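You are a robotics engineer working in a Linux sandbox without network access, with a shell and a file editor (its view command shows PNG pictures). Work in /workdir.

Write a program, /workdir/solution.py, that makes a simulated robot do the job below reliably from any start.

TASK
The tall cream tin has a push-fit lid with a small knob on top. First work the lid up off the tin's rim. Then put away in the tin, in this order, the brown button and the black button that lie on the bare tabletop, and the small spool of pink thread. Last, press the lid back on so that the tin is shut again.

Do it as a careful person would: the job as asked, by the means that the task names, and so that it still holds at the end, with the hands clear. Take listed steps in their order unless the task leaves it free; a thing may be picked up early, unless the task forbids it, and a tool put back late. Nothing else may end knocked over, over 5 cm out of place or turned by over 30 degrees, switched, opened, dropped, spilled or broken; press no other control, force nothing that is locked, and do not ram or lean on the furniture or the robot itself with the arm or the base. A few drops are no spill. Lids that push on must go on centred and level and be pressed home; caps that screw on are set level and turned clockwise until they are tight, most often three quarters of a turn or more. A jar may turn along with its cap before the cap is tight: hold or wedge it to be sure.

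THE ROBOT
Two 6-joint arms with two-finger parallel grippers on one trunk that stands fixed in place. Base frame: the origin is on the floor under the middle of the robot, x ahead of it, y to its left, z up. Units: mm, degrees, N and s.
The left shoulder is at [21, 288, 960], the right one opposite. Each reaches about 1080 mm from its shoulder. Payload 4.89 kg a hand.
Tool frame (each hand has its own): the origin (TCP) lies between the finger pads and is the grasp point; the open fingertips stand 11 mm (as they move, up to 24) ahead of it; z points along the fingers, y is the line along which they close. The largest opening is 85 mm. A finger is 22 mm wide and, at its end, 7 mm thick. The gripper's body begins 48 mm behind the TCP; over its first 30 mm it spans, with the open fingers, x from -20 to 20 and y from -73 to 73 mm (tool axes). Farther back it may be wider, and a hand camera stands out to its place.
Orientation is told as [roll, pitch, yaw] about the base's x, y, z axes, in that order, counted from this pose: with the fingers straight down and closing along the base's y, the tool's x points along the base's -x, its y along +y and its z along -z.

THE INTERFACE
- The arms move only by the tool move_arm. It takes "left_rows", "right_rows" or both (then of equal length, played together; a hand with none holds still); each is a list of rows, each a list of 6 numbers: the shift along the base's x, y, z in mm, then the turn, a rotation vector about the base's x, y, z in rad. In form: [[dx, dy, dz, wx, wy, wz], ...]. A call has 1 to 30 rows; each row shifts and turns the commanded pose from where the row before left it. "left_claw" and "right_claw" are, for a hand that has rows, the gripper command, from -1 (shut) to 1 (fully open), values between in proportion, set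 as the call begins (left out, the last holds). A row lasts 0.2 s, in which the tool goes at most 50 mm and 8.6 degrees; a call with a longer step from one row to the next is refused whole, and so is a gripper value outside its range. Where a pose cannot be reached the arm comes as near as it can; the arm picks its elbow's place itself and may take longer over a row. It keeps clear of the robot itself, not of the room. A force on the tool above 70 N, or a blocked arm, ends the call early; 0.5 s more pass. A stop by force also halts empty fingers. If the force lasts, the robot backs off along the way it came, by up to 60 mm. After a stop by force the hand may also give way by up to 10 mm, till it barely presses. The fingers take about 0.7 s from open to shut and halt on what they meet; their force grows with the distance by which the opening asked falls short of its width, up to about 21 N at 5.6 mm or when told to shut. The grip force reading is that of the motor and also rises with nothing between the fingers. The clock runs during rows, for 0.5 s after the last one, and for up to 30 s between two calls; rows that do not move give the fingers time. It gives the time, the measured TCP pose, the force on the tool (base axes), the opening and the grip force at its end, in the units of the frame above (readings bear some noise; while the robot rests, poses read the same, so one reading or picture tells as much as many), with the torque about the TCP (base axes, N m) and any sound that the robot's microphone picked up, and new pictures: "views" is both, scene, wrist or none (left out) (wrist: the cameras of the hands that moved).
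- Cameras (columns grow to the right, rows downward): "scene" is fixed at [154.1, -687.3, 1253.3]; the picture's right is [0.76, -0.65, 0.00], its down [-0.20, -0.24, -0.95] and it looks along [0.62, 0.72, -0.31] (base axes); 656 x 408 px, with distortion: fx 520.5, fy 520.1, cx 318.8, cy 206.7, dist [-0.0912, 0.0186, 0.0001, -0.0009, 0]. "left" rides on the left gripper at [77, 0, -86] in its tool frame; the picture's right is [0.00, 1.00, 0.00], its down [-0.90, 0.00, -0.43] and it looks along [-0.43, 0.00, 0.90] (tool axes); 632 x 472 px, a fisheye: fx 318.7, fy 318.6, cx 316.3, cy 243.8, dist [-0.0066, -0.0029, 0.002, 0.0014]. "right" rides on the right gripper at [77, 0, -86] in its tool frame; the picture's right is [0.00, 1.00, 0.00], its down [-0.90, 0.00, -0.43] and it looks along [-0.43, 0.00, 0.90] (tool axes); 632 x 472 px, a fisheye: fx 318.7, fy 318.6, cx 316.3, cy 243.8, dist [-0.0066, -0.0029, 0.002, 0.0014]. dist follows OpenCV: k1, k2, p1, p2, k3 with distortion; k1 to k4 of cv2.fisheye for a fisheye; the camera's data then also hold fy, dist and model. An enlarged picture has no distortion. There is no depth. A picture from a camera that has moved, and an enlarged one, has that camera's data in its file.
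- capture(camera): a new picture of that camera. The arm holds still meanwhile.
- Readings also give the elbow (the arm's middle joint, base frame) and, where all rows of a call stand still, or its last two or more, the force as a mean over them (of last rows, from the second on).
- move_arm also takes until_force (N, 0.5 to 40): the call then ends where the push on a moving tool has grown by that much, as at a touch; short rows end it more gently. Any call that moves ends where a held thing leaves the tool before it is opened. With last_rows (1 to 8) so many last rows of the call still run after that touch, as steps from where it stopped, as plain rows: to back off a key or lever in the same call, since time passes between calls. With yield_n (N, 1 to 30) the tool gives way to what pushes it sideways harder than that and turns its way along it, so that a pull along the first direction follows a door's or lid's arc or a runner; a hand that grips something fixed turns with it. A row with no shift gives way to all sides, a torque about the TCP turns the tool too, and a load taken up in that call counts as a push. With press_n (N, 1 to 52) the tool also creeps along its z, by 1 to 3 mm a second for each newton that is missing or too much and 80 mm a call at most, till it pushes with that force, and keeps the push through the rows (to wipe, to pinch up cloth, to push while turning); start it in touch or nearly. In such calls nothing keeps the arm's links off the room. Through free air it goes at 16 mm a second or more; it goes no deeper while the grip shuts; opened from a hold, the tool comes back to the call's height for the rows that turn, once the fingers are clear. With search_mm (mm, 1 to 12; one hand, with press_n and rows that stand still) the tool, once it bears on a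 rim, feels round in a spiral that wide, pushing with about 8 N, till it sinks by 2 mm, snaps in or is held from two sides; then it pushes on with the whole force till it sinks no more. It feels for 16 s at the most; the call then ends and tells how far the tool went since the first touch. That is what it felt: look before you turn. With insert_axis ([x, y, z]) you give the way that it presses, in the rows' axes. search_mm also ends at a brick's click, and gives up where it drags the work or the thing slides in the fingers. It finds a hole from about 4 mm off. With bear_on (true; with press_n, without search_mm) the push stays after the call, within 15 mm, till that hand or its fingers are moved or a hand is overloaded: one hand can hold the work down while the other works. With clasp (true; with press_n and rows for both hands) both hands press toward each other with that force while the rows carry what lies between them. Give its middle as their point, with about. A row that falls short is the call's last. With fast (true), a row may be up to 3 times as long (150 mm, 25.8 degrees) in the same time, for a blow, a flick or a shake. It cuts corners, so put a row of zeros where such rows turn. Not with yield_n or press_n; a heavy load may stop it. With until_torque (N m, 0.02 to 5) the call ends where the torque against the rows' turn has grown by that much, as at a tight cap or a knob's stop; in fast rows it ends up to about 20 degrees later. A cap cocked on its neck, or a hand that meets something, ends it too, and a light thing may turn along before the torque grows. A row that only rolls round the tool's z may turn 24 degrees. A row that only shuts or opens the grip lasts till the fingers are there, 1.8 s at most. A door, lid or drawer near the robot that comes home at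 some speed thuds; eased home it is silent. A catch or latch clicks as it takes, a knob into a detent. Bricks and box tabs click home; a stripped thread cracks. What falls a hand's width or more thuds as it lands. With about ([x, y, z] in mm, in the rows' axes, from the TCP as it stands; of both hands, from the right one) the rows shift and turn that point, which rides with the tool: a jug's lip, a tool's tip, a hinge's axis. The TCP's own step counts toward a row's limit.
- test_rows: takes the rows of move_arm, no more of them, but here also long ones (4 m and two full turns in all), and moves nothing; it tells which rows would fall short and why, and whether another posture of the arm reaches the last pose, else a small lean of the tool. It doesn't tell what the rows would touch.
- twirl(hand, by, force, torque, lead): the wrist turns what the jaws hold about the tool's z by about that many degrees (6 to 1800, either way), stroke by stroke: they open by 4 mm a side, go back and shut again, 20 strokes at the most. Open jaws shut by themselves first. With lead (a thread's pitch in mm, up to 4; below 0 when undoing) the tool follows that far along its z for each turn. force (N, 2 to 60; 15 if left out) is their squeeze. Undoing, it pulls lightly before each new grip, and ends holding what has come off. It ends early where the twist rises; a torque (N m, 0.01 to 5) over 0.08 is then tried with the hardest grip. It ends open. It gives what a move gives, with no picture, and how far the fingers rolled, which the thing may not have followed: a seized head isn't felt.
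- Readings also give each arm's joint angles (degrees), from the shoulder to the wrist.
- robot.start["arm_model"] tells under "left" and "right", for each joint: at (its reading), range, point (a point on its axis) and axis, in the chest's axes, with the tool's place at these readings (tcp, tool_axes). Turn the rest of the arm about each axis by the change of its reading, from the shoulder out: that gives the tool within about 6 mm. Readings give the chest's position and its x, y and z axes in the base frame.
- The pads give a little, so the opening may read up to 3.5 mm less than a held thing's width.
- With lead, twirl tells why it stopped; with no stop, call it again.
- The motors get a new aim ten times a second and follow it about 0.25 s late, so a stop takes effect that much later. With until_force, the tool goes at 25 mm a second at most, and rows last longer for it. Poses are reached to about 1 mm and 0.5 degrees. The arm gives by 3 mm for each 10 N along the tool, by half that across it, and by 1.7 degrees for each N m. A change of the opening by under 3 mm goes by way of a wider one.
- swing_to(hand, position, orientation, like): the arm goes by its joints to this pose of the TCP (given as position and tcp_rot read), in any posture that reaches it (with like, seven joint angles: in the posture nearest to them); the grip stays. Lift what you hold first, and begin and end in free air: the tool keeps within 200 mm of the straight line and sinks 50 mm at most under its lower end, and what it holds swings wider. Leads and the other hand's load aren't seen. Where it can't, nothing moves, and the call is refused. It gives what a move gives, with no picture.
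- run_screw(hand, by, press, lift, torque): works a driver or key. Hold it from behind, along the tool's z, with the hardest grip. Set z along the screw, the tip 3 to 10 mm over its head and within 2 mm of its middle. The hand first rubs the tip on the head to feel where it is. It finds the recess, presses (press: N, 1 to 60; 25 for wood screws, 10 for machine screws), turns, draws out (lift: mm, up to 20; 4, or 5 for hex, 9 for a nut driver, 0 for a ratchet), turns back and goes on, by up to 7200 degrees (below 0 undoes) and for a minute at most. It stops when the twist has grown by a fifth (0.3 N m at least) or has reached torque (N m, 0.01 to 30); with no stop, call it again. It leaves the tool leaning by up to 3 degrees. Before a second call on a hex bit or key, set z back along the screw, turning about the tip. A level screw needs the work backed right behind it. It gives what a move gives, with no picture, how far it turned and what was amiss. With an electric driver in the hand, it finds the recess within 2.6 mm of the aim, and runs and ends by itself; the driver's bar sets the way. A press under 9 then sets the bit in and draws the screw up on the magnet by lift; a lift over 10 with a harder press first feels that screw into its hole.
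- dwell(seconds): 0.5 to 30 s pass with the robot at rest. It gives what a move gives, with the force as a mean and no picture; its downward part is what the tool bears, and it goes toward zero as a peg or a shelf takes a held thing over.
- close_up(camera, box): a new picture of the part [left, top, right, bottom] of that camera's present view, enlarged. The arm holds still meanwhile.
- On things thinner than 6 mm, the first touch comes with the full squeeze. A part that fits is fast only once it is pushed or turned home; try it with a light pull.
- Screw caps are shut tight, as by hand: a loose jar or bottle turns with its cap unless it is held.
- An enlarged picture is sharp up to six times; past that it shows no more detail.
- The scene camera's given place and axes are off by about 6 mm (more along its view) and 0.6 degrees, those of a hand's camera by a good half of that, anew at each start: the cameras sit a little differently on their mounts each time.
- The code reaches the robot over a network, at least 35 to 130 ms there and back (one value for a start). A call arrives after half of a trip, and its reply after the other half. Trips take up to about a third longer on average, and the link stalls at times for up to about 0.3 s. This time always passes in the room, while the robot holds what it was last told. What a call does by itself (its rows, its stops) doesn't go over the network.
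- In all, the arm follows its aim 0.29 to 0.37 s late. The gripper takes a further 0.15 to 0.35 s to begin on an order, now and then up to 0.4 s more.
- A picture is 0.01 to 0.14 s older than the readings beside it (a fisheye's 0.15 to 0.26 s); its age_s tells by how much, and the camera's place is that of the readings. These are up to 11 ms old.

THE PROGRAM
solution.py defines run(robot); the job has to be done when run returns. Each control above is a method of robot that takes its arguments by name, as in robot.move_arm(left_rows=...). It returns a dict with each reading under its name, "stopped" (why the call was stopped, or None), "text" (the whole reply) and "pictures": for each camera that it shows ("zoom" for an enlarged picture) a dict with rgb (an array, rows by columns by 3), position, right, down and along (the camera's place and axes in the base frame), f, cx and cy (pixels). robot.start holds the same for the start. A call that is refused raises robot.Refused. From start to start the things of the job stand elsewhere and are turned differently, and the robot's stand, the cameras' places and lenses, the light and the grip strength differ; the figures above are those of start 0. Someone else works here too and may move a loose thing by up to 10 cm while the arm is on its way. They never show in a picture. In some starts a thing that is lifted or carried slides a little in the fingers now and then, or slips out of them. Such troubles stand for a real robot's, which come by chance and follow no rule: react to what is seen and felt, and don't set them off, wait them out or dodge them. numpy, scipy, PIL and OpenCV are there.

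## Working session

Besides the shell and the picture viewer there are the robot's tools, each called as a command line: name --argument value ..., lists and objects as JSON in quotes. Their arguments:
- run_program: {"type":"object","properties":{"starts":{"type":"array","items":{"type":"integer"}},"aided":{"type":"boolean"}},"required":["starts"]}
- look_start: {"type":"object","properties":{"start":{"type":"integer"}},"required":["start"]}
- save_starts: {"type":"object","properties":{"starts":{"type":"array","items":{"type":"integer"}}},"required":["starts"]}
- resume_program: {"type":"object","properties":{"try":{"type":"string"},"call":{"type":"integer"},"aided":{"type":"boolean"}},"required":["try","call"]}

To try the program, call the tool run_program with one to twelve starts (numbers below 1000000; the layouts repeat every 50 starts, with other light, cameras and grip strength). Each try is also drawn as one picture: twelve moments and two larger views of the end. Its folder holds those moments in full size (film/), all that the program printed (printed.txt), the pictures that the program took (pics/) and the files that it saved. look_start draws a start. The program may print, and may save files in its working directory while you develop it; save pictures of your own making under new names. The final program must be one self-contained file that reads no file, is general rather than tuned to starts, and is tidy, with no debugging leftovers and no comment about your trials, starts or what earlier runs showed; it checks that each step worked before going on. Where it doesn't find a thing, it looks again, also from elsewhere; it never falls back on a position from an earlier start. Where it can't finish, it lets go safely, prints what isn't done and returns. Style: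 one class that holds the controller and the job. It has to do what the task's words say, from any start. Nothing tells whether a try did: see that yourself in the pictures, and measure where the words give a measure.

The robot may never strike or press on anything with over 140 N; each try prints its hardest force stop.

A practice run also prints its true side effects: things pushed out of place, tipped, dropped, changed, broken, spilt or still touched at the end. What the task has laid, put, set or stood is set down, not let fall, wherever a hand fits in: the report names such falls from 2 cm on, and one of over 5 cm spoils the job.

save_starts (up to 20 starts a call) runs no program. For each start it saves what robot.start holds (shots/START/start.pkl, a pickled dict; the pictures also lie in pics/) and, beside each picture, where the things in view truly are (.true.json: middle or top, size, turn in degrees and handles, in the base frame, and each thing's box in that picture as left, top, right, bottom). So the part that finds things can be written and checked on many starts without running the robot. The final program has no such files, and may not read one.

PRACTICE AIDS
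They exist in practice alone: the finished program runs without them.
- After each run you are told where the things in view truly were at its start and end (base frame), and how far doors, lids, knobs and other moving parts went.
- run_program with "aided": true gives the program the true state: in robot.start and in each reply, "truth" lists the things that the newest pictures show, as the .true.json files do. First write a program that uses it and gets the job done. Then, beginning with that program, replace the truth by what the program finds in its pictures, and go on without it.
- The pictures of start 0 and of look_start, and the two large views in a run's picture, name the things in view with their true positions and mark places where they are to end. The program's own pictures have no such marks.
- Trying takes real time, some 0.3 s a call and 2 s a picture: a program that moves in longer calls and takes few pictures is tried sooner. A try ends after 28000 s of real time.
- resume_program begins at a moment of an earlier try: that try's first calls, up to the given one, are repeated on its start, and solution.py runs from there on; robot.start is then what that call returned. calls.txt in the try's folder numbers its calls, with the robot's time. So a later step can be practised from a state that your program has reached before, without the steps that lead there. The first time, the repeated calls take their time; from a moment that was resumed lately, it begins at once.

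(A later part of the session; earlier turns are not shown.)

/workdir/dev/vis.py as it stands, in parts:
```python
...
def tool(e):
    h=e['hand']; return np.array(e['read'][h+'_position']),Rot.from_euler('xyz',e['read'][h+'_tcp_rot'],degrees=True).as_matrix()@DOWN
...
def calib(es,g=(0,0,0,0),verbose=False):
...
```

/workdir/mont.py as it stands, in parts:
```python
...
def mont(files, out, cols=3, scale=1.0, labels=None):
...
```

```bash
cd /workdir && cat dev/vis.py && cat dev/t1.py && cat dev/e7.py && ls runs && ls runs/011_start8/pics && cat mont.py
```

```text
import pickle,numpy as np,sys,cv2,glob,time,itertools
from scipy.spatial.transform import Rotation as Rot
from scipy.optimize import least_squares
np.set_printoptions(precision=2,suppress=True,linewidth=200)
DOWN=np.diag([-1.,1,-1])
EYE=np.array([76.5,0,-86.5]); EAX=Rot.from_euler('xyz',[-25.5,0,90],degrees=True).as_matrix()
def tool(e):
    h=e['hand']; return np.array(e['read'][h+'_position']),Rot.from_euler('xyz',e['read'][h+'_tcp_rot'],degrees=True).as_matrix()@DOWN
def pix(p,c):
    r=np.hypot(c[...,0],c[...,1])+1e-9; t=np.arctan2(r,c[...,2]); k=p['dist']; t2=t*t
    s=t*(1+t2*(k[0]+t2*(k[1]+t2*(k[2]+t2*k[3]))))/r
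    return np.stack([p['f']*s*c[...,0]+p['cx'],p['fy']*s*c[...,1]+p['cy']],-1)
def sample(img,uv):
    sh=uv.shape[:-1]; m=uv.reshape(-1,sh[-1],2).astype(np.float32)
    return cv2.remap(img,m,None,cv2.INTER_LINEAR,borderValue=0).reshape(sh+img.shape[2:])
def tip(w): return -31.4+np.sqrt(56**2-(w/2-4.9)**2)*0.985
def tipf(w): return np.interp(w,[0,20,30,40,50,60,70,85],[23.7,23.5,23.0,22.3,20.9,18.9,16.3,11])
def finger_edges(w,g=(0,0,0,0)):
    t=tipf(w); y=w/2; P=[];N=[]
    for s in(-1,1):
        for a in(2,3.2,4.4,5.5): P.append([11+g[0],s*(y+a),t]);N.append([1,0,1])
        for a in(-5,-2,1,4): P.append([a,s*(y+g[1]),t]);N.append([0,-s,0])
        for a in(10,16,22,28): P.append([-11,s*(y+g[2]),t-a]);N.append([0,-s,0])
        for a in(2,4,6): P.append([11,s*(y+7+g[3]),t-a]);N.append([0,s,0])
    return np.array(P,float),np.array(N,float)
def calib(es,g=(0,0,0,0),verbose=False):
    G=[cv2.cvtColor(e['pic']['rgb'],cv2.COLOR_RGB2GRAY).astype(np.float32) for e in es]
    M=[finger_edges(e['read'][e['hand']+'_width'],g) for e in es]
    def uv(k,P,x): return pix(es[k]['pic'],(P-EYE-x[...,None,:3])@(EAX@Rot.from_rotvec([0,0,x.flat[3] if x.ndim==1 else 0],degrees=True).as_matrix()))
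    a=np.arange(-12,12.1,1.); X=np.stack(np.meshgrid(a,a,a),-1).reshape(-1,3)
    sc=sum((sample(G[k],uv(k,P+.8*N,X))-sample(G[k],uv(k,P-.8*N,X))).mean(1) for k,(P,N) in enumerate(M))/len(M)
    x=np.r_[X[sc.argmax()],0]; 
    for reach in(5,2.5):
        obs=[]
        for k,(P,N) in enumerate(M):
            u=uv(k,P,x); n=uv(k,P+.1*N,x)-u; n/=np.linalg.norm(n,axis=1)[:,None]
            s=np.arange(-reach,reach+.01,.25); pr=sample(G[k],u[:,None]+s[None,:,None]*n[:,None])
            d=np.maximum(np.diff(pr,axis=1),0)**2; off=(d*(s[1:]-.125)).sum(1)/(d.sum(1)+1e-6); ok=pr[:,-1]-pr[:,0]>50
            obs.append((u+off[:,None]*n,n,ok))
        f=lambda x:np.concatenate([(((uv(k,M[k][0],x)-o)*n).sum(1))*ok for k,(o,n,ok) in enumerate(obs)])
        x=least_squares(f,x,loss='cauchy',f_scale=.5).x
    return x,sc.max(),f(x)
if __name__=='__main__':
  R=[]
  for f in sorted(glob.glob('runs/010_*/log.pkl')):
    L=pickle.load(open(f,'rb'))['log']
    for h in('left','right'):
        for e in [e for e in L if e['hand']==h]:
            x,sc,r=calib([e])
            if sc>110:
                print(f[9:15],h[0],e['tag'][:10].ljust(10),e['read'][h+'_width'],x,round(sc),np.median(abs(r)).round(2))
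                R.append(r)
  print(np.median(R,0).reshape(2,-1))
import sys; sys.path[:0]=['dev','.']
from vis import *; from mont import mont
ims=[]
for r in ['010_start3','010_start7','010_start4']:
    L=pickle.load(open(f'runs/{r}/log.pkl','rb'))['log']
    xs,ys=np.meshgrid(np.arange(600,1300,2.),np.arange(-750,600,2.),indexing='ij')
    P=np.stack([xs,ys,xs*0+760],-1)
    for e in L:
        if e['tag'] in('s1',) or (e['tag']=='s3' and e['hand']=='right'):
            t,R=tool(e); uv=pix(e['pic'],(P-t-R@EYE)@(R@EAX))
            ims.append(sample(e['pic']['rgb'],uv)[...,::-1])
mont(ims,'view/a.jpg',3,0.95)
def run(robot):
    b=B(robot); h='right'
    x,y=robot.start['truth'][0]['centre'][:2]
    def err(tag): print(tag,(b.pose(h)[0]-b.cmd[h][0]).round(1),b.last[h+'_tcp_rot'],b.last['time_s'])
    b.to(h,[480,-420,1130],step=45)
    b.to(h,[750,-390,985],step=45,still=2); err('fast')
    b.by(h,still=10); err('wait')
    for d in [(2,0,0),(2,0,0),(-2,0,0),(-2,0,0),(0,2,0),(0,2,0),(0,-2,0),(0,-2,0),(0,0,-2),(0,0,2)]:
        b.by(h,d,still=1); err(str(d))
    for step in (45,20,8):
        for d in [(0,150,0),(-100,0,60),(100,-150,0),(0,0,-60)]:
            b.by(h,d,step=step,still=1); err(f'{step} {d}')
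    for k in range(4):
        goal=np.array([800,-200,980.])+np.random.RandomState(k).uniform(-60,60,3)*[1,2,.2]
        b.to(h,goal,step=45,still=1)
        for i in range(4):
            e=goal-b.pose(h)[0]; print('   e',e.round(1),end=''); b.by(h,e,still=0)
        print('   e',(goal-b.pose(h)[0]).round(1))
    b.to(h,[x-160,y,1020],ori(0,-65,0)); b.to(h,[x-130,y,930],still=3); b.shot(h,'side'); b.shot(h,'side',[226,200,406,290]); b.by(h,[-50,0,100])
    b.save()
003_start0
004_start0
005_start2
006_start2
007_start2
008_start2
009_start2
010_start1
010_start3
010_start4
010_start6
010_start7
010_start8
011_start1
011_start8
000_left.json
000_left.png
000_right.json
000_right.png
000_scene.json
000_scene.png
060_right.json
060_right.png
061_zoom.json
061_zoom.png
import sys, cv2, numpy as np
def mont(files, out, cols=3, scale=1.0, labels=None):
    ims=[]
    for k,f in enumerate(files):
        im=cv2.imread(f) if isinstance(f,str) else f
        if scale!=1: im=cv2.resize(im,None,fx=scale,fy=scale,interpolation=cv2.INTER_AREA if scale<1 else cv2.INTER_CUBIC)
        im=im.copy()
        cv2.putText(im,(labels[k] if labels else (f[-28:] if isinstance(f,str) else str(k))),(3,14),0,0.45,(0,255,255),1)
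        ims.append(im)
    H=max(i.shape[0] for i in ims); W=max(i.shape[1] for i in ims)
    rows=(len(ims)+cols-1)//cols
    M=np.zeros((rows*H,cols*W,3),np.uint8)
    for k,i in enumerate(ims):
        M[(k//cols)*H:(k//cols)*H+i.shape[0],(k%cols)*W:(k%cols)*W+i.shape[1]]=i
    cv2.imwrite(out,M)
if __name__=='__main__':
    mont(sys.argv[4:],sys.argv[1],int(sys.argv[2]),float(sys.argv[3]))
```

```bash
cd /workdir && python3 mont.py view/a.jpg 2 1.0 runs/011_start8/pics/060_right.png runs/011_start8/pics/061_zoom.png runs/011_start1/pics/060_right.png runs/011_start1/pics/061_zoom.png; cat runs/011_start8/pics/061_zoom.json; cat runs/011_start8/printed.txt | tail -30
```

```text
{"position": [508.0, -392.1, 896.3], "right": [-0.0047, 1.0, 0.0028], "down": [-0.0081, -0.0029, 1.0], "along": [1.0, 0.0047, 0.0081], "f": 1080.7, "cx": 317.0, "cy": 311.5, "age_s": 0.233}fast [ 2.5  3.1 -0.5] [0.0, 0.0, 0.0] 3.8
wait [ 2.4  3.1 -0.2] [0.0, 0.0, 0.0] 6.7
(2, 0, 0) [ 2.6  1.9 -0.1] [0.0, 0.0, 0.0] 7.8
(2, 0, 0) [ 1.3  1.2 -0.3] [0.0, 0.0, 0.0] 8.9
(-2, 0, 0) [ 2.1  0.9 -0.6] [0.0, 0.0, 0.0] 9.9
(-2, 0, 0) [ 1.3  0.2 -0.1] [0.0, 0.0, 0.0] 11.0
(0, 2, 0) [ 0.9 -0.1 -0.4] [0.0, 0.0, 0.0] 12.1
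(0, 2, 0) [ 0.6  0.3 -0.2] [0.0, 0.0, 0.0] 13.2
(0, -2, 0) [ 0.   1.5 -0.1] [0.0, 0.0, 0.0] 14.3
(0, -2, 0) [-0.1  1.1  0.2] [0.0, 0.0, 0.0] 15.4
(0, 0, -2) [ 0.7  0.6 -0.2] [0.0, 0.0, 0.0] 16.5
(0, 0, 2) [0.2 0.9 0.4] [0.0, -0.1, 0.0] 17.6
45 (0, 150, 0) [-1.5  1.2  0.8] [0.0, 0.0, 0.0] 19.2
45 (-100, 0, 60) [0.8 1.4 3.2] [0.0, -0.1, 0.0] 20.7
45 (100, -150, 0) [-0.9  0.8 -0.2] [0.1, 0.0, 0.0] 22.6
45 (0, 0, -60) [-1.   2.6  2.1] [0.0, 0.0, 0.0] 23.9
20 (0, 150, 0) [3.2 0.2 2. ] [0.0, -0.1, 0.0] 26.4
20 (-100, 0, 60) [ 0.3  2.1 -1.1] [0.0, -0.1, 0.0] 28.5
20 (100, -150, 0) [ 0.8 -0.9  0.3] [0.1, 0.0, 0.0] 31.4
20 (0, 0, -60) [ 0.5 -0.2  0.3] [0.0, 0.0, 0.0] 32.8
8 (0, 150, 0) [0.3 1.1 0.9] [0.0, 0.0, 0.0] 37.5
8 (-100, 0, 60) [0.5 0.5 0.9] [0.0, -0.1, 0.0] 41.4
8 (100, -150, 0) [-0.3  1.8  0. ] [0.0, 0.0, 0.0] 46.9
8 (0, 0, -60) [-1.8  1.1  0. ] [0.0, 0.0, 0.0] 49.4
   e [ 0.6 -3.2 -0.3]   e [1.2 0.  0.9]   e [-0.8  1.  -0.6]   e [-0.   0.4 -0.7]   e [ 1.  -0.3  0.4]
   e [ 2.5 -1.1 -1.7]   e [-1.  -0.1 -0.1]   e [-1.  -0.   0.1]   e [1.3 0.1 0.4]   e [-0.3 -0.4  0.4]
   e [0.6 1.2 0.1]   e [ 0.3 -1.3  0.1]   e [-0.2  0.3  0.2]   e [ 0.9 -0.5 -0.9]   e [-0.1  0.  -0.8]
   e [ 0.1  0.3 -1. ]   e [ 1.1 -0.1 -0. ]   e [ 0.2  0.5 -0.2]   e [ 0.5 -0.9  1. ]   e [-0.4 -0.2  0.2]
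```

View /workdir/view/a.jpg

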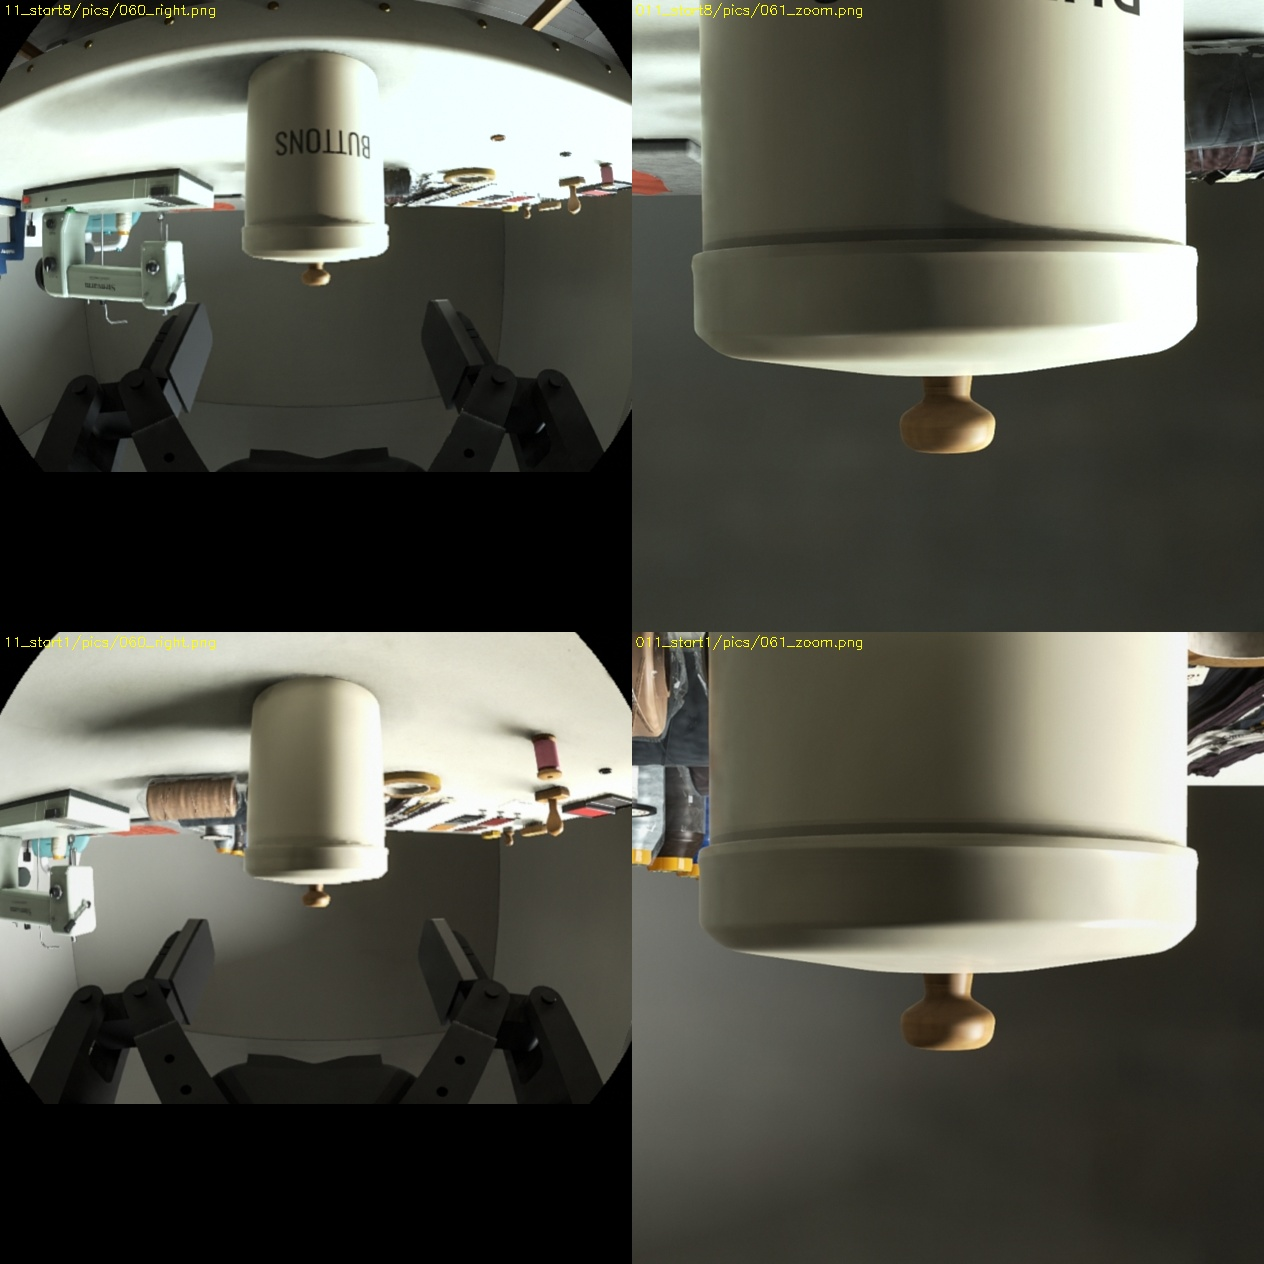

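```bash
cd /workdir && python3 - <<'E'
import pickle,sys,cv2,numpy as np
sys.path.insert(0,'.')
from mont import mont
s=pickle.load(open('shots/0/start.pkl','rb'))
print([(j['range']) for j in s['arm_model']['left']['joints']] if 'joints' in s['arm_model']['left'] else s['arm_model']['left'])
L=pickle.load(open('runs/005_start2/log.pkl','rb'))
print([(i,e['tag'],e['hand'],e['read'][e['hand']+'_position'],e['read'][e['hand']+'_width']) for i,e in enumerate(L)])
mont([e['pic']['rgb'][...,::-1] for e in L][:16],'view/a.jpg',4,0.62,[f"{i} {e['tag']}" for i,e in enumerate(L)])
E
```

```text
{'at': [16.44, 7.07, 0.0, 86.59, 93.67, 89.99, 16.45], 'range': [[-170.0, 170.0], [-95.0, 112.0], [0.0, 0.0], [2.0, 164.0], [-66.0, 273.0], [-170.0, 170.0], [-175.0, 175.0]], 'point': [[60.0, 420.0, 0.0], [21.0, 287.6, 0.0], [21.0, 287.6, 0.0], [108.2, 398.5, 421.8], [483.4, 287.8, 396.8], [447.4, 166.0, 396.8], [543.4, 137.7, 296.8]], 'axis': [[0.0, 0.0, -1.0], [0.2829, 0.9591, 0.0], [0.0, 0.0, 0.0], [0.2829, 0.9591, 0.0], [-0.2829, -0.9591, 0.0], [0.9591, -0.2829, 0.0002], [-0.0002, 0.0003, 1.0]], 'slides': [False, False, False, False, False, False, False], 'tcp': [543.4, 137.6, 154.8], 'tool_axes': [[-1.0, -0.0002, -0.0002], [-0.0002, 1.0, -0.0003], [0.0002, -0.0003, -1.0]]}
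[(0, 'near', 'right', [784.6, -165.6, 829.4], 39.9), (1, 'after', 'right', [773.7, -290.0, 980.7], 30.6), (2, 'near', 'right', [867.1, -87.4, 830.6], 40.5), (3, 'after', 'right', [773.3, -290.2, 982.4], 29.7), (4, 'near', 'left', [834.7, 31.9, 829.8], 55.4), (5, 'after', 'left', [776.6, -261.6, 965.0], 40.0), (6, 'lid', 'right', [760.0, -469.2, 840.8], 44.7), (7, 'lidover', 'right', [773.7, -289.0, 992.1], 20.2), (8, 'lidover', 'right', [772.6, -289.6, 956.6], 20.2), (9, 'pressed', 'right', [773.7, -289.4, 950.7], 21.1), (10, 'end', 'right', [773.6, -289.3, 1052.2], 45.1)]
```

View /workdir/view/a.jpg

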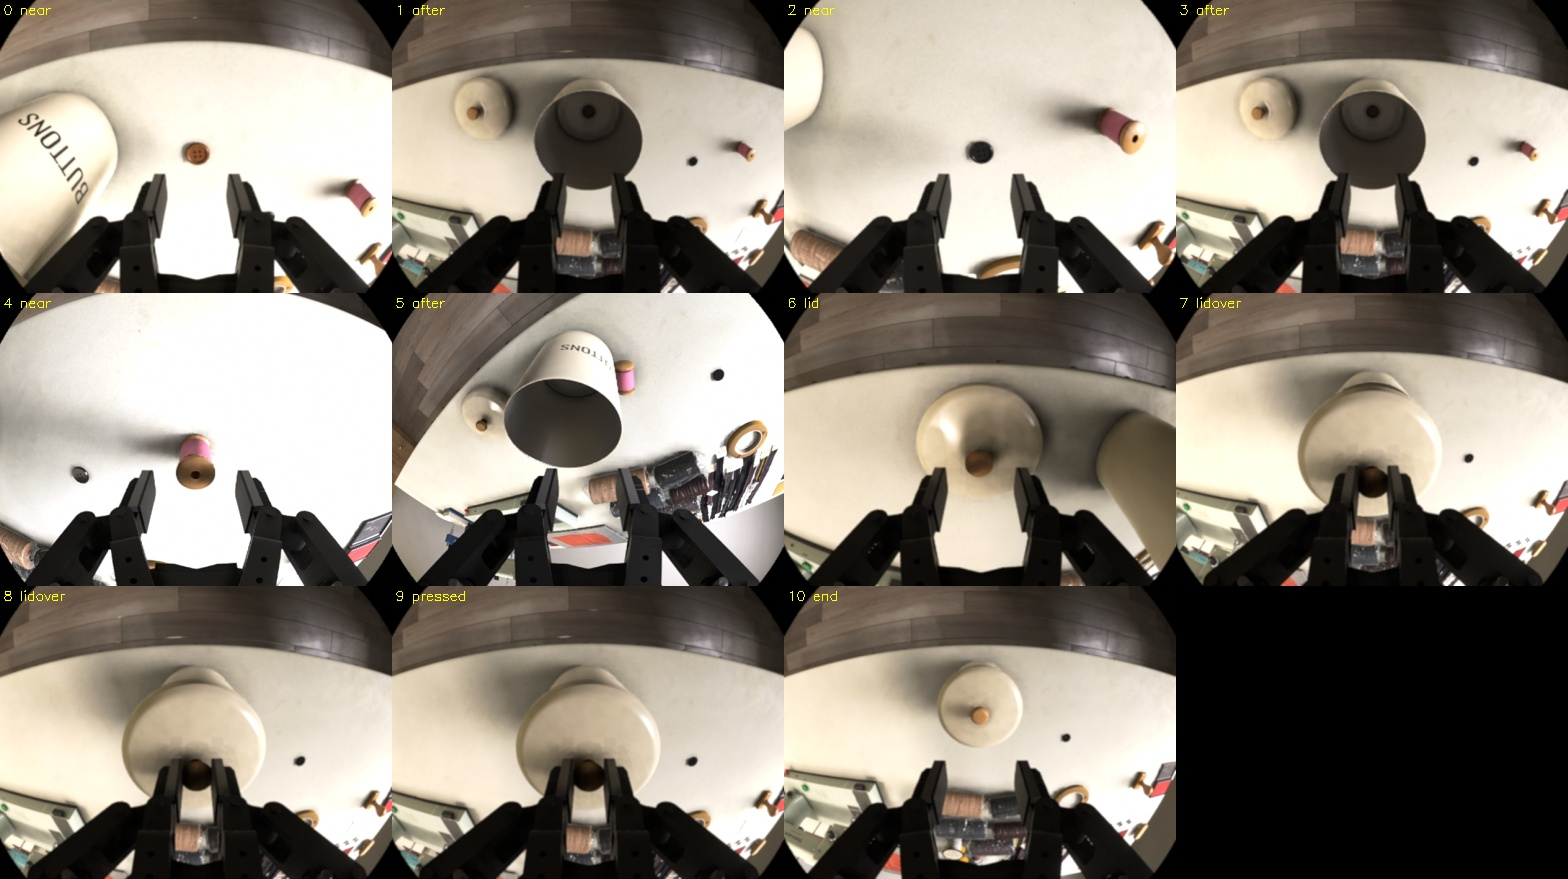

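```bash
mkdir -p /workdir/dev && cd /workdir && cat > dev/p1.py <<'E'
"""Open the tin, put two buttons and a spool into it, and press its lid back on.

Everything is found with the hand cameras. Lengths are in mm, angles in degrees.
A hand's pose is (x, y, z, yaw, lean along x, lean along y) in the base frame.
"""
from types import SimpleNamespace

import cv2
import numpy as np
from scipy import ndimage
from scipy.optimize import least_squares, minimize
from scipy.spatial.transform import Rotation

# The robot.
SIDE = {"left": 1, "right": -1}
DOWN = np.diag([-1.0, 1.0, -1.0])
CAMERA_PLACE = np.array([76.5, 0.0, -86.5])
CAMERA_AXES = Rotation.from_euler("xyz", [-25.5, 0, 90], degrees=True).as_matrix()
LONGEST_STRETCH = 803.0

# The table and the things. A shape is a list of rings (radius, height over its foot).
TABLE = 760.0
RIM = TABLE + 135
LID_HOME = RIM - 14
KNOB_MIDDLE, KNOB_TOP = 39.0, 44.0
TIN = [(53, 0), (53, 135)]
MOUTH = [(52.2, 135)]
LID = [(56, 0.5), (55.4, 15), (53, 19.5), (48, 23)]
KNOB = [(9, 35.5), (10.7, 38), (10.6, 41), (9, 43.3)]
BUTTON = [(10.6, 0.3), (11, 2), (10.6, 3.7)]
SPOOL_PARTS = [[(14, -21.5), (14, -17)], [(12.5, -17), (12.5, 17)], [(14, 17), (14, 21.5)]]


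def ways(count):
    """Level unit vectors, evenly spread."""
    angles = np.arange(count) * 2 * np.pi / count
    return np.c_[np.cos(angles), np.sin(angles)]


def leaning(lean):
    """The rotation that swings a downward axis toward (lean x, lean y)."""
    lean = np.asarray(lean, float)
    return Rotation.from_rotvec(np.stack([lean[..., 1], -lean[..., 0], 0 * lean[..., 0]], -1), degrees=True)


def tip_reach(width):
    """How far the fingertips stand ahead of the TCP at this opening."""
    return np.sqrt(57.5 ** 2 - (0.485 * (width - 10)) ** 2) - 33.4


def hand_balls(width):
    """The hand as balls: their centres in the tool frame, and their radii."""
    tip, half = tip_reach(width), width / 2
    balls = [(x, half + 3.5, tip - back, 4) for x in (-7.5, 0, 7.5) for back in (4, 12, 20, 28)]
    balls += [(x, half + 8, tip - 38, 9) for x in (-4, 4)]
    joints = [(half + 12, tip - 44), (half + 26, tip - 51), (56 + width / 12, -64 - width / 3.6)]
    for start, end in zip(joints, joints[1:]):
        balls += [(x, y, z, 9) for x in (-5, 5) for y, z in np.linspace(start, end, 5)]
    balls += [(x, y, z, 10) for x in (-10, 10) for y, z in np.linspace((half + 4, tip - 50), (16, -62), 4)]
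    balls += [(x, -y, z, radius) for x, y, z, radius in balls]
    balls += [(0, 0, z, 45) for z in (-100, -130, -160, -190)] + [(50, 0, -100, 24), (80, 0, -94, 26)]
    balls = np.array(balls, float)
    return balls[:, :3], balls[:, 3]


def body_points(shape, pose, count=72):
    """Points on the rings of a shape that has the pose (x, y, z, lean x, lean y)."""
    points = np.vstack([np.c_[radius * ways(count), np.full(count, height)] for radius, height in shape])
    return leaning(pose[3:5]).apply(points) + pose[:3]


def level_grid(middle, half, step, height):
    """Points on a level patch, as an array of rows by columns by 3."""
    xs, ys = (np.arange(m - h, m + h, step) for m, h in zip(middle[:2], np.broadcast_to(half, 2)))
    return np.stack(np.broadcast_arrays(xs[:, None], ys, float(height)), -1)


def project(view, points):
    """The pixels at which a fisheye view shows these points."""
    local = (points - view.eye) @ view.axes
    aside = np.hypot(local[..., 0], local[..., 1]) + 1e-9
    angle = np.arctan2(aside, local[..., 2])
    bent = angle * np.polyval([*view.dist[::-1], 1], np.minimum(angle, 1.6) ** 2)
    return local[..., :2] * (bent / aside)[..., None] * view.focal + view.centre


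def sample(view, points):
    """The colours that a view shows at these points; NaN where they are hidden."""
    pixels = project(view, points).astype(np.float32)
    return cv2.remap(view.rgb, pixels, None, cv2.INTER_LINEAR, borderValue=[np.nan] * 3)


def hull(pixels):
    """The outline of some pixels, for drawing with shift=4."""
    return cv2.convexHull(np.round(pixels * 16).astype(np.int32))


def without(view, bodies):
    """A copy of a view in which these bodies, each a (shape, pose), are hidden."""
    rgb = view.rgb.copy()
    for shape, pose in bodies:
        grown = [(radius + 2, height) for radius, height in shape]
        cv2.fillConvexPoly(rgb, hull(project(view, body_points(grown, pose))), [np.nan] * 3, shift=4)
    return SimpleNamespace(**{**vars(view), "rgb": rgb})


def darkness(rgb):
    return -np.log(rgb.mean(-1) + 10)


def warmth(rgb):
    return np.log((rgb[..., 0] + 6) / (rgb[..., 2] + 6))


def pinkness(rgb):
    red, green, blue = np.moveaxis(np.log(rgb + 6), -1, 0)
    return np.minimum(red - green, 3 * (blue - green) + 0.45)


def peaks(score, grid, least, apart):
    """The grid points at which a score has a peak of at least this height, best first."""
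    score = ndimage.gaussian_filter(np.nan_to_num(score), 1)
    where = (score == ndimage.maximum_filter(score, apart)) & (score > least)
    return grid[where][np.argsort(-score[where])][:8]


def mean_of(maps):
    """The mean of several views' maps, over those views that see each place."""
    maps = np.array(maps)
    return np.nansum(maps, 0) / np.maximum(np.isfinite(maps).sum(0), min(len(maps), 2))


def find_discs(views, grid, quality, inner, outer, least):
    """Places where a quality of the colour is higher on an inner ring than on an outer, nearly all round."""
    step = grid[0, 1, 1] - grid[0, 0, 1]
    maps = []
    for view in views:
        layer = quality(sample(view, grid))

        def shifted(by):
            return cv2.warpAffine(layer, np.c_[np.eye(2), by / step], layer.shape[::-1], borderValue=np.nan)

        steps = np.sort([shifted(inner * way) - shifted(outer * way) for way in ways(16)], 0)
        seen = np.isfinite(steps).sum(0)
        low = np.take_along_axis(steps, seen[None] // 4, 0)[0]
        maps.append(np.where(seen > 8, np.maximum(low, 0), np.nan))
    return peaks(mean_of(maps), grid, least, int(2 * inner / step) | 1)


def fit_outline(view, shape, pose, slack=(50, 50, 0.01, 0.01, 0.01), reach=5):
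    """Fit a round body to the edges in a view.

    slack tells how free each figure of the pose is. Returns the pose, and the share of the
    outline in view that lies on an edge.
    """
    outward, start = ways(72), np.array(pose, float)
    height = start[2] + shape[0][1]
    pixel = np.linalg.norm(view.eye - [*start[:2], height]) / view.focal[0]
    along = np.arange(-reach - 4 * pixel, reach + 4 * pixel, pixel / 3)

    def outline(pose):
        rays = body_points(shape, pose) - view.eye
        flat = view.eye[:2] + rays[:, :2] * (height - view.eye[2]) / rays[:, 2:]
        return flat[np.argmax(flat @ outward.T, 0)]

    def edges(points):
        line = points[:, None] + along[:, None] * outward[:, None]
        rgb = sample(view, np.dstack([line, np.full(line.shape[:2], height)]))
        slope = np.linalg.norm(ndimage.gaussian_filter1d(rgb, 1.5, 1, order=1, truncate=2.5), axis=-1)
        return np.nan_to_num(slope), np.isfinite(slope[:, abs(along) < 2 * pixel]).all(1)

    pose, rows = start.copy(), np.arange(len(outward))
    slope, seen = edges(outline(pose))
    shifts = level_grid([0, 0], reach, pixel / 1.5, 0)[..., :2].reshape(-1, 2)
    shifts = shifts[np.linalg.norm(shifts, axis=1) < reach]
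    votes = np.sqrt(slope)[rows, np.searchsorted(along, shifts @ outward.T)].sum(1)
    pose[:2] += shifts[np.argmax(votes)]
    for window in (4 * pixel, 2.5 * pixel):
        points = outline(pose)
        slope, seen = edges(points)
        best = np.argmax(slope * (abs(along) < window), 1).clip(1, len(along) - 2)
        before, top, after = (slope[rows, best + i] for i in (-1, 0, 1))
        sharp = seen & (top > 1) & (top >= before) & (top > after)
        offset = along[best] + pixel / 6 * (before - after) / np.minimum(before + after - 2 * top, -1e-6)
        found = (points * outward).sum(1) + offset

        def misses(pose):
            return np.r_[((outline(pose) * outward).sum(1) - found)[sharp] / pixel, (pose - start) / slack]

        pose = least_squares(misses, pose, loss="cauchy", f_scale=0.7, x_scale=np.minimum(slack, 1)).x
    return pose, (abs(misses(pose)[:-5]) < 1.2).sum() / max(seen.sum(), 30)


def fit_spool(view, middle):
    """Fit the spool, standing or lying, to the pink and wood colours round a place.

    Returns its pose and how well it matches, up to 1.
    """
    corner = project(view, np.asarray(middle, float)) - 70
    rgb = cv2.warpAffine(view.rgb, np.c_[np.eye(2), -corner], (140, 140), borderValue=[np.nan] * 3)
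    pink = np.clip((pinkness(rgb) - 0.25) * 8, -1, 1)
    coloured = np.maximum(pink, np.clip((warmth(rgb) - 0.5) * 6, -1, 1))
    gains = np.nan_to_num([0 * pink, np.minimum(coloured, 0.3 - pink), pink])

    def match(pose):
        parts = [body_points(part, pose, 16) for part in SPOOL_PARTS]
        upper = leaning(pose[3:]).apply([0, 0, 1]) @ (view.eye - pose[:3])
        labels = np.zeros((140, 140), np.uint8)
        for index in (0, 1, 2) if upper > 17 else (2, 1, 0) if upper < -17 else (1, 0, 2):
            cv2.fillConvexPoly(labels, hull(project(view, parts[index]) - corner), 1 + index % 2, shift=4)
        return np.take_along_axis(gains, labels[None], 0).sum(), np.count_nonzero(labels) + 1

    def pose_of(figures, lying):
        turn = np.radians(4 * figures[2])
        return np.r_[figures[:2], TABLE + (14 if lying else 21.5), 90 * lying * np.array([np.cos(turn), np.sin(turn)])]

    fits = []
    for lying, turn in [(False, 0), (True, 0), (True, 11), (True, 22), (True, 34)]:
        corners = np.r_[middle[:2], turn] + np.vstack([np.zeros(3), 5 * np.eye(3)])
        fit = minimize(lambda figures: -match(pose_of(figures, lying))[0], corners[0], method="Nelder-Mead",
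                       options={"initial_simplex": corners, "xatol": 0.3, "fatol": 5})
        fits.append((fit.fun, pose_of(fit.x, lying)))
    pose = min(fits, key=lambda fit: fit[0])[1]
    gain, area = match(pose)
    return pose, gain / area


def finger_edges(width):
    """Points on those edges of the fingertips that a hand camera sees, and their outward normals."""
    tip, half = tip_reach(width), width / 2
    edges = []
    for side in (-1, 1):
        edges += [(11, side * (half + y), tip, 1, 0, 1) for y in (2, 3.2, 4.4, 5.5)]
        edges += [(x, side * half, tip, 0, -side, 0) for x in (-5, -2, 1, 4)]
        edges += [(-11, side * half, tip - back, 0, -side, 0) for back in (10, 16, 22, 28)]
        edges += [(11, side * (half + 7), tip - back, 0, side, 0) for back in (2, 4, 6)]
    edges = np.array(edges, float)
    return edges[:, :3], edges[:, 3:]
E
cat > dev/off.py <<'E'
import sys,pickle,glob,time; sys.path[:0]=['dev','.']
from p1 import *
from mont import mont
import vis
np.set_printoptions(precision=2,suppress=True,linewidth=200)
def mkview(e,mount):
    t,R=vis.tool(e); p=e['pic']
    v=SimpleNamespace(rgb=p['rgb'].astype(np.float32),eye=t+R@(CAMERA_PLACE+mount[:3]),axes=R@CAMERA_AXES@Rotation.from_rotvec([0,0,mount[3]],degrees=True).as_matrix(),
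        dist=p['dist'],focal=np.array([p['f'],p['fy']]),centre=np.array([p['cx'],p['cy']]),tcp=t,R=R,raw=p['rgb'])
    c,r=hand_balls(e['read'][e['hand']+'_width']); c=c[:-6]; r=r[:-6]
    P=t+c@R.T
    for u,rad in zip(project(v,P),(r+1)*p['f']/np.linalg.norm(P-v.eye,axis=1)):
        cv2.circle(v.rgb,tuple(map(int,u)),int(rad*1.1+1),[np.nan]*3,-1)
    yy,xx=np.indices(v.rgb.shape[:2]); v.rgb[np.hypot(xx-p['cx'],yy-p['cy'])>1.04*p['f']]=np.nan
    return v
def mounts(L):
    M={}
    for h in SIDE:
        r=[vis.calib([e])[:2] for e in L if e['hand']==h]
        r=[x for x,s in r if s>100] or [max(r,key=lambda a:a[1])[0]]
        M[h]=np.median(r,0)
    return M
def load(f):
    D=pickle.load(open(f,'rb')); L=D['log'] if isinstance(D,dict) else D
    M=mounts(L)
    for e in L: e['view']=mkview(e,M[e['hand']])
    return L,(D['truth'] if isinstance(D,dict) else None)
def u8(rgb): return np.nan_to_num(np.where(np.isnan(rgb),[0,120,0],rgb)).astype(np.uint8)[...,::-1]
E
cat > dev/t2.py <<'E'
from off import *
L,T=load('runs/010_start3/log.pkl')
ims=[]
for e in [L[0],L[1],L[8],L[10]]:
    v=e['view']; im=v.raw.copy(); m=np.isnan(v.rgb[...,0]); im[m]=im[m]*.6+[0,70,0]; ims.append(im[...,::-1])
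mont(ims,'view/a.jpg',2,1)
E
python3 dev/t2.py
```

```text
(no output)
```

View /workdir/view/a.jpg

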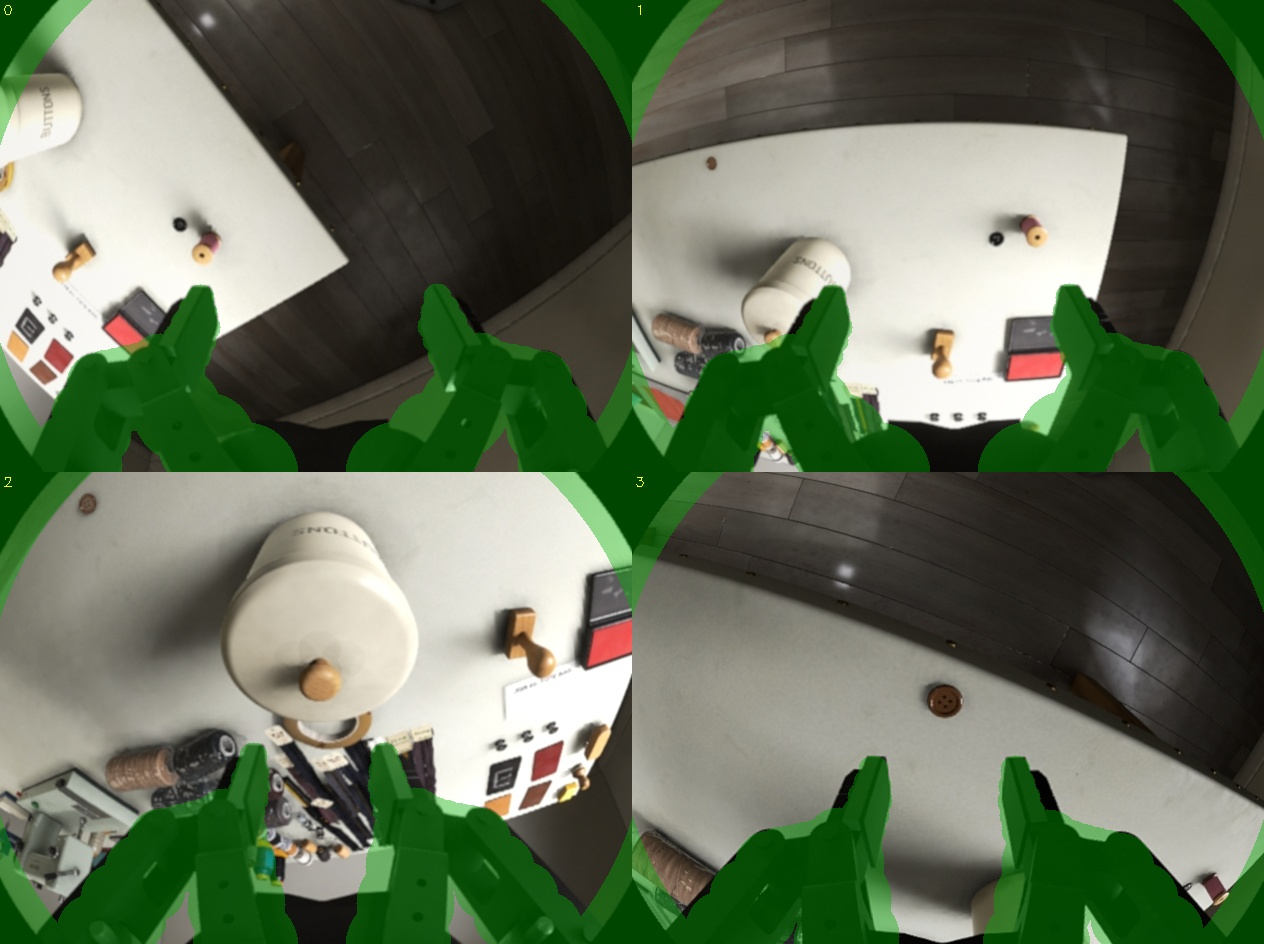

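```bash
cd /workdir && python3 - <<'E'
s=open('dev/p1.py').read()
s=s.replace("""    balls += [(x, half + 8, tip - 38, 9) for x in (-4, 4)]
""","""    balls += [(x, half + 9, tip - back, 5) for x in (-7, 7) for back in (17, 24, 31)]
    balls += [(x, half + 8, tip - 38, 9) for x in (-4, 4)] + [(x, 7, -58, 10) for x in (-10, 10)]
""")
open('dev/p1.py','w').write(s)
s=open('dev/off.py').read()
s=s.replace(">1.04*p['f']]=np.nan",">1.08*p['f']]=np.nan; v.rgb[int(p['cy']+.52*p['f']):]=np.nan")
open('dev/off.py','w').write(s)
E
cat > dev/t3.py <<'E'
from off import *
import warnings
for f in sorted(glob.glob('runs/010_*/log.pkl')):
    L,T=load(f); print(f)
    S=[e['view'] for e in L if e['tag'][0]=='s']
    tin=np.array(T[0]['centre'],float)
    t0=time.time()
    k=find_discs(S,level_grid([880,0],[280,560],2,LID_HOME+KNOB_MIDDLE),warmth,6,18,0.05)
    print(' knob',(k-tin)[:,:2].tolist(),round(time.time()-t0,1))
    S2=[without(v,[(TIN,np.r_[tin[:2],TABLE,0,0]),(LID+KNOB,np.r_[tin[:2],LID_HOME,0,0])]) for v in S]
    k=find_discs(S2,level_grid([880,0],[280,560],2,TABLE+2),darkness,8,15,0.1)
    print(' buttons',k[:,:2].tolist(),[t['centre'][:2] for t in T[1:3]])
    g=level_grid([880,0],[280,560],2,TABLE+20)
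    m=mean_of([ndimage.uniform_filter(np.nan_to_num(pinkness(sample(v,g))>.25)*1.,8)+0*sample(v,g)[...,0] for v in S2])
    k=peaks(m,g,.1,15); print(' spool',k[:,:2].tolist(),T[3]['centre'],m.max().round(2))
    for e in L:
        v=e['view']
        if e['tag'].startswith('button tin'):
            p,q=fit_outline(v,LID,np.r_[tin[:2]+[2,-2],LID_HOME,0,0]); p2,q2=fit_outline(v,KNOB,np.r_[tin[:2]+[2,-2],LID_HOME,0,0])
            p3,q3=fit_outline(v,LID,np.r_[tin[:2]+[2,-2],LID_HOME,0,0],slack=(50,50,50,.01,.01))
            print('  lid',p[:2]-tin[:2],round(q,2),'knob',p2[:2]-tin[:2],round(q2,2),'zfree',p3[:3]-[*tin[:2],LID_HOME],round(q3,2))
        elif e['tag'].startswith('button'):
            b=min((np.array(t['centre'],float) for t in T[1:3]),key=lambda c:np.linalg.norm(c[:2]-v.tcp[:2]))
            p,q=fit_outline(v,BUTTON,np.r_[b[:2]+[2,-2],TABLE,0,0])
            print('  ',e['tag'],e['hand'],np.r_[p[:2]-b[:2],0]@v.R[:,:2],round(q,2))
        elif e['tag'].startswith('thread'):
            b=np.array(T[3]['centre'],float); t0=time.time(); p,q=fit_spool(v,b+[4,-4,0]); print('  ',e['tag'],p-np.r_[b,0,0],round(q,2),round(time.time()-t0,2))
E
python3 dev/t3.py
```

```text
runs/010_start1/log.pkl
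 knob [[201.0, 295.0], [-5.0, -1.0], [189.0, -145.0], [51.0, 249.0], [243.0, -91.0], [229.0, -143.0], [21.0, 211.0], [191.0, 387.0]] 0.5
 buttons [[776.0, 40.0], [946.0, 212.0], [908.0, 48.0], [1100.0, -88.0], [1086.0, 196.0], [1054.0, 206.0], [1104.0, 398.0], [908.0, 22.0]] [[778.0, 42.0], [948.0, 215.0]]
 spool [[904.0, 62.0], [1090.0, 406.0], [1088.0, 338.0], [1154.0, 390.0], [1156.0, 354.0], [1158.0, 422.0]] [912.0, 63.0, 781.0] 0.72
  lid [-0.26 -0.02] 0.48 knob [-2.49 -0.27] 0.78 zfree [-0.12  0.54 -3.52] 0.86
   button985 left [ 0.45 -1.43] 1.0
   button860 left [ 1.96 -0.63] 0.74
   button985 left [ 1.01 -1.52] 0.94
   button860 left [ 2.01 -0.77] 0.58
   thread spool985 [-0.57 -0.92  0.5   0.   -0.  ] 0.37 0.21
   thread spool860 [-0.69 -0.23  0.5   0.    0.  ] 0.38 0.2
runs/010_start3/log.pkl
 knob [[147.0, -349.0], [-3.0, -1.0], [191.0, -347.0], [163.0, -145.0], [-251.0, -509.0], [203.0, -295.0], [69.0, 29.0], [213.0, 211.0]] 0.4
 buttons [[764.0, -124.0], [890.0, 294.0], [866.0, 326.0], [1054.0, 204.0], [1082.0, -70.0], [1102.0, -88.0], [1088.0, 198.0], [1154.0, -10.0]] [[766.0, -123.0], [893.0, 295.0]]
 spool [[1108.0, 398.0], [1110.0, 350.0], [1110.0, 398.0], [1112.0, 398.0], [1116.0, 398.0], [1114.0, 398.0], [1118.0, 398.0], [1120.0, 398.0]] [872.0, 339.0, 781.0] 1.0
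  lid [ 5.09 -2.18] 0.39 knob [-2.22  1.11] 0.78 zfree [ 4.81 -1.87  1.05] 0.42
   button985 right [3.27 0.29] 0.92
   button860 right [2.9  0.43] 0.71
   button985 left [ 2.37 -0.39] 0.68
   button860 left [ 3.07 -0.23] 0.6
   thread spool985 [-3.18 -1.7   0.5   0.    0.  ] -0.03 0.25
   thread spool860 [-1.76 -0.2   0.5   0.    0.  ] 0.32 0.28
runs/010_start4/log.pkl
 knob [[282.0, -277.0], [228.0, -283.0], [-2.0, -1.0], [216.0, -249.0], [174.0, -253.0], [226.0, -199.0], [176.0, -113.0], [172.0, -485.0]] 0.4
 buttons [[684.0, 138.0], [744.0, 284.0], [652.0, 144.0], [1064.0, -58.0], [936.0, 376.0], [1152.0, -30.0], [1154.0, 92.0], [1152.0, -4.0]] [[685.0, 140.0], [652.0, 146.0]]
 spool [[1032.0, 410.0], [1032.0, 430.0], [1032.0, 428.0], [1032.0, 426.0], [1032.0, 424.0], [1032.0, 422.0], [1032.0, 420.0], [1032.0, 418.0]] [746.0, 303.0, 781.0] 1.0
  lid [-0.85  0.39] 0.42 knob [-2.49 -1.26] 0.79 zfree [ 0.78 -0.26 -4.56] 0.62
   button985 left [ 1.59 -1.36] 0.9
   button860 left [ 2.41 -0.85] 0.67
   button985 left [ 1.72 -0.58] 0.94
   button860 left [ 2.5  -0.73] 0.61
   thread spool985 [-1.58 -1.99  0.5   0.    0.  ] -0.04 0.17
   thread spool860 [-1.01 -0.71  0.5   0.    0.  ] 0.29 0.13
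runs/010_start6/log.pkl
 knob [[-2.0, -3.0], [-292.0, -427.0], [166.0, -235.0], [172.0, -187.0], [172.0, 315.0], [120.0, -97.0], [66.0, -323.0], [-46.0, 115.0]] 0.4
 buttons [[874.0, 86.0], [958.0, 114.0], [784.0, 278.0], [1068.0, -558.0], [1034.0, 376.0], [1054.0, 254.0], [1066.0, -530.0], [784.0, 258.0]] [[962.0, 115.0], [876.0, 87.0]]
 spool [[1104.0, 426.0], [1104.0, 428.0], [1104.0, 430.0], [1104.0, 432.0], [1104.0, 436.0], [1104.0, 434.0], [1104.0, 438.0], [1104.0, 440.0]] [789.0, 297.0, 781.0] 1.0
  lid [0.39 0.82] 0.38 knob [-2.76 -0.79] 0.58 zfree [ 2.14  0.51 -3.82] 0.43
   button985 left [ 0.67 -2.29] 0.62
   button985 left [ 1.94 -0.93] 0.67
   thread spool985 [-1.87 -1.33  0.5   0.    0.  ] 0.32 0.18
   thread spool860 [-0.95 -0.24  0.5   0.    0.  ] 0.51 0.2
runs/010_start7/log.pkl
 knob [[-2.0, -2.0], [346.0, -82.0], [388.0, -90.0], [296.0, -88.0], [280.0, -84.0], [378.0, -64.0], [396.0, 2.0], [298.0, -164.0]] 0.4
 buttons [[696.0, 8.0], [878.0, -130.0], [1152.0, -104.0], [1154.0, -132.0], [1154.0, -10.0], [1066.0, -160.0], [1006.0, -140.0], [1138.0, 30.0]] [[880.0, -130.0], [697.0, 9.0]]
 spool [[1028.0, 336.0], [1030.0, 304.0], [1030.0, 308.0], [1030.0, 306.0], [1030.0, 310.0], [1030.0, 312.0], [1030.0, 316.0], [1030.0, 314.0]] [656.0, 320.0, 781.0] 1.0
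  lid [-1.17 -0.83] 0.64 knob [-2.57 -1.1 ] 0.86 zfree [-1.   -0.73 -2.06] 0.91
   button985 right [ 1.78 -0.78] 0.83
   button860 right [ 2.5  -1.02] 0.56
   button985 left [ 1.84 -0.28] 0.93
   button860 left [2.02 0.15] 0.97
   thread spool985 [-7.13 -4.39  0.5   0.    0.  ] -0.63 0.17
   thread spool860 [-61.06  13.35  -7.   -32.49 -83.93] 0.0 0.21
runs/010_start8/log.pkl
 knob [[-2.0, 0.0], [328.0, 52.0], [366.0, 102.0], [324.0, 484.0], [402.0, 140.0], [318.0, 548.0], [322.0, 196.0], [308.0, -22.0]] 0.5
 buttons [[874.0, -6.0], [852.0, -156.0], [884.0, 116.0], [1154.0, -66.0], [1116.0, -158.0], [1056.0, -140.0], [1154.0, -222.0], [1054.0, 358.0]] [[854.0, -155.0], [876.0, -4.0]]
 spool [[1062.0, 304.0], [1062.0, 306.0], [1062.0, 308.0], [1062.0, 310.0], [1062.0, 314.0], [1062.0, 312.0], [1062.0, 316.0], [1062.0, 318.0]] [888.0, 125.0, 781.0] 1.0
  lid [-2.39 -0.18] 0.44 knob [-1.88 -0.31] 0.93 zfree [ 0.41 -0.25 -2.95] 0.95
   button985 right [ 1.26 -2.82] 0.68
   button860 right [ 2.99 -2.41] 0.44
   button985 right [ 1.15 -2.34] 0.82
   button860 right [ 2.55 -1.7 ] 0.54
   thread spool985 [-2.74 -1.78  0.5   0.    0.  ] -0.2 0.12
   thread spool860 [-1.26  0.72  0.5   0.    0.  ] 0.12 0.22
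```

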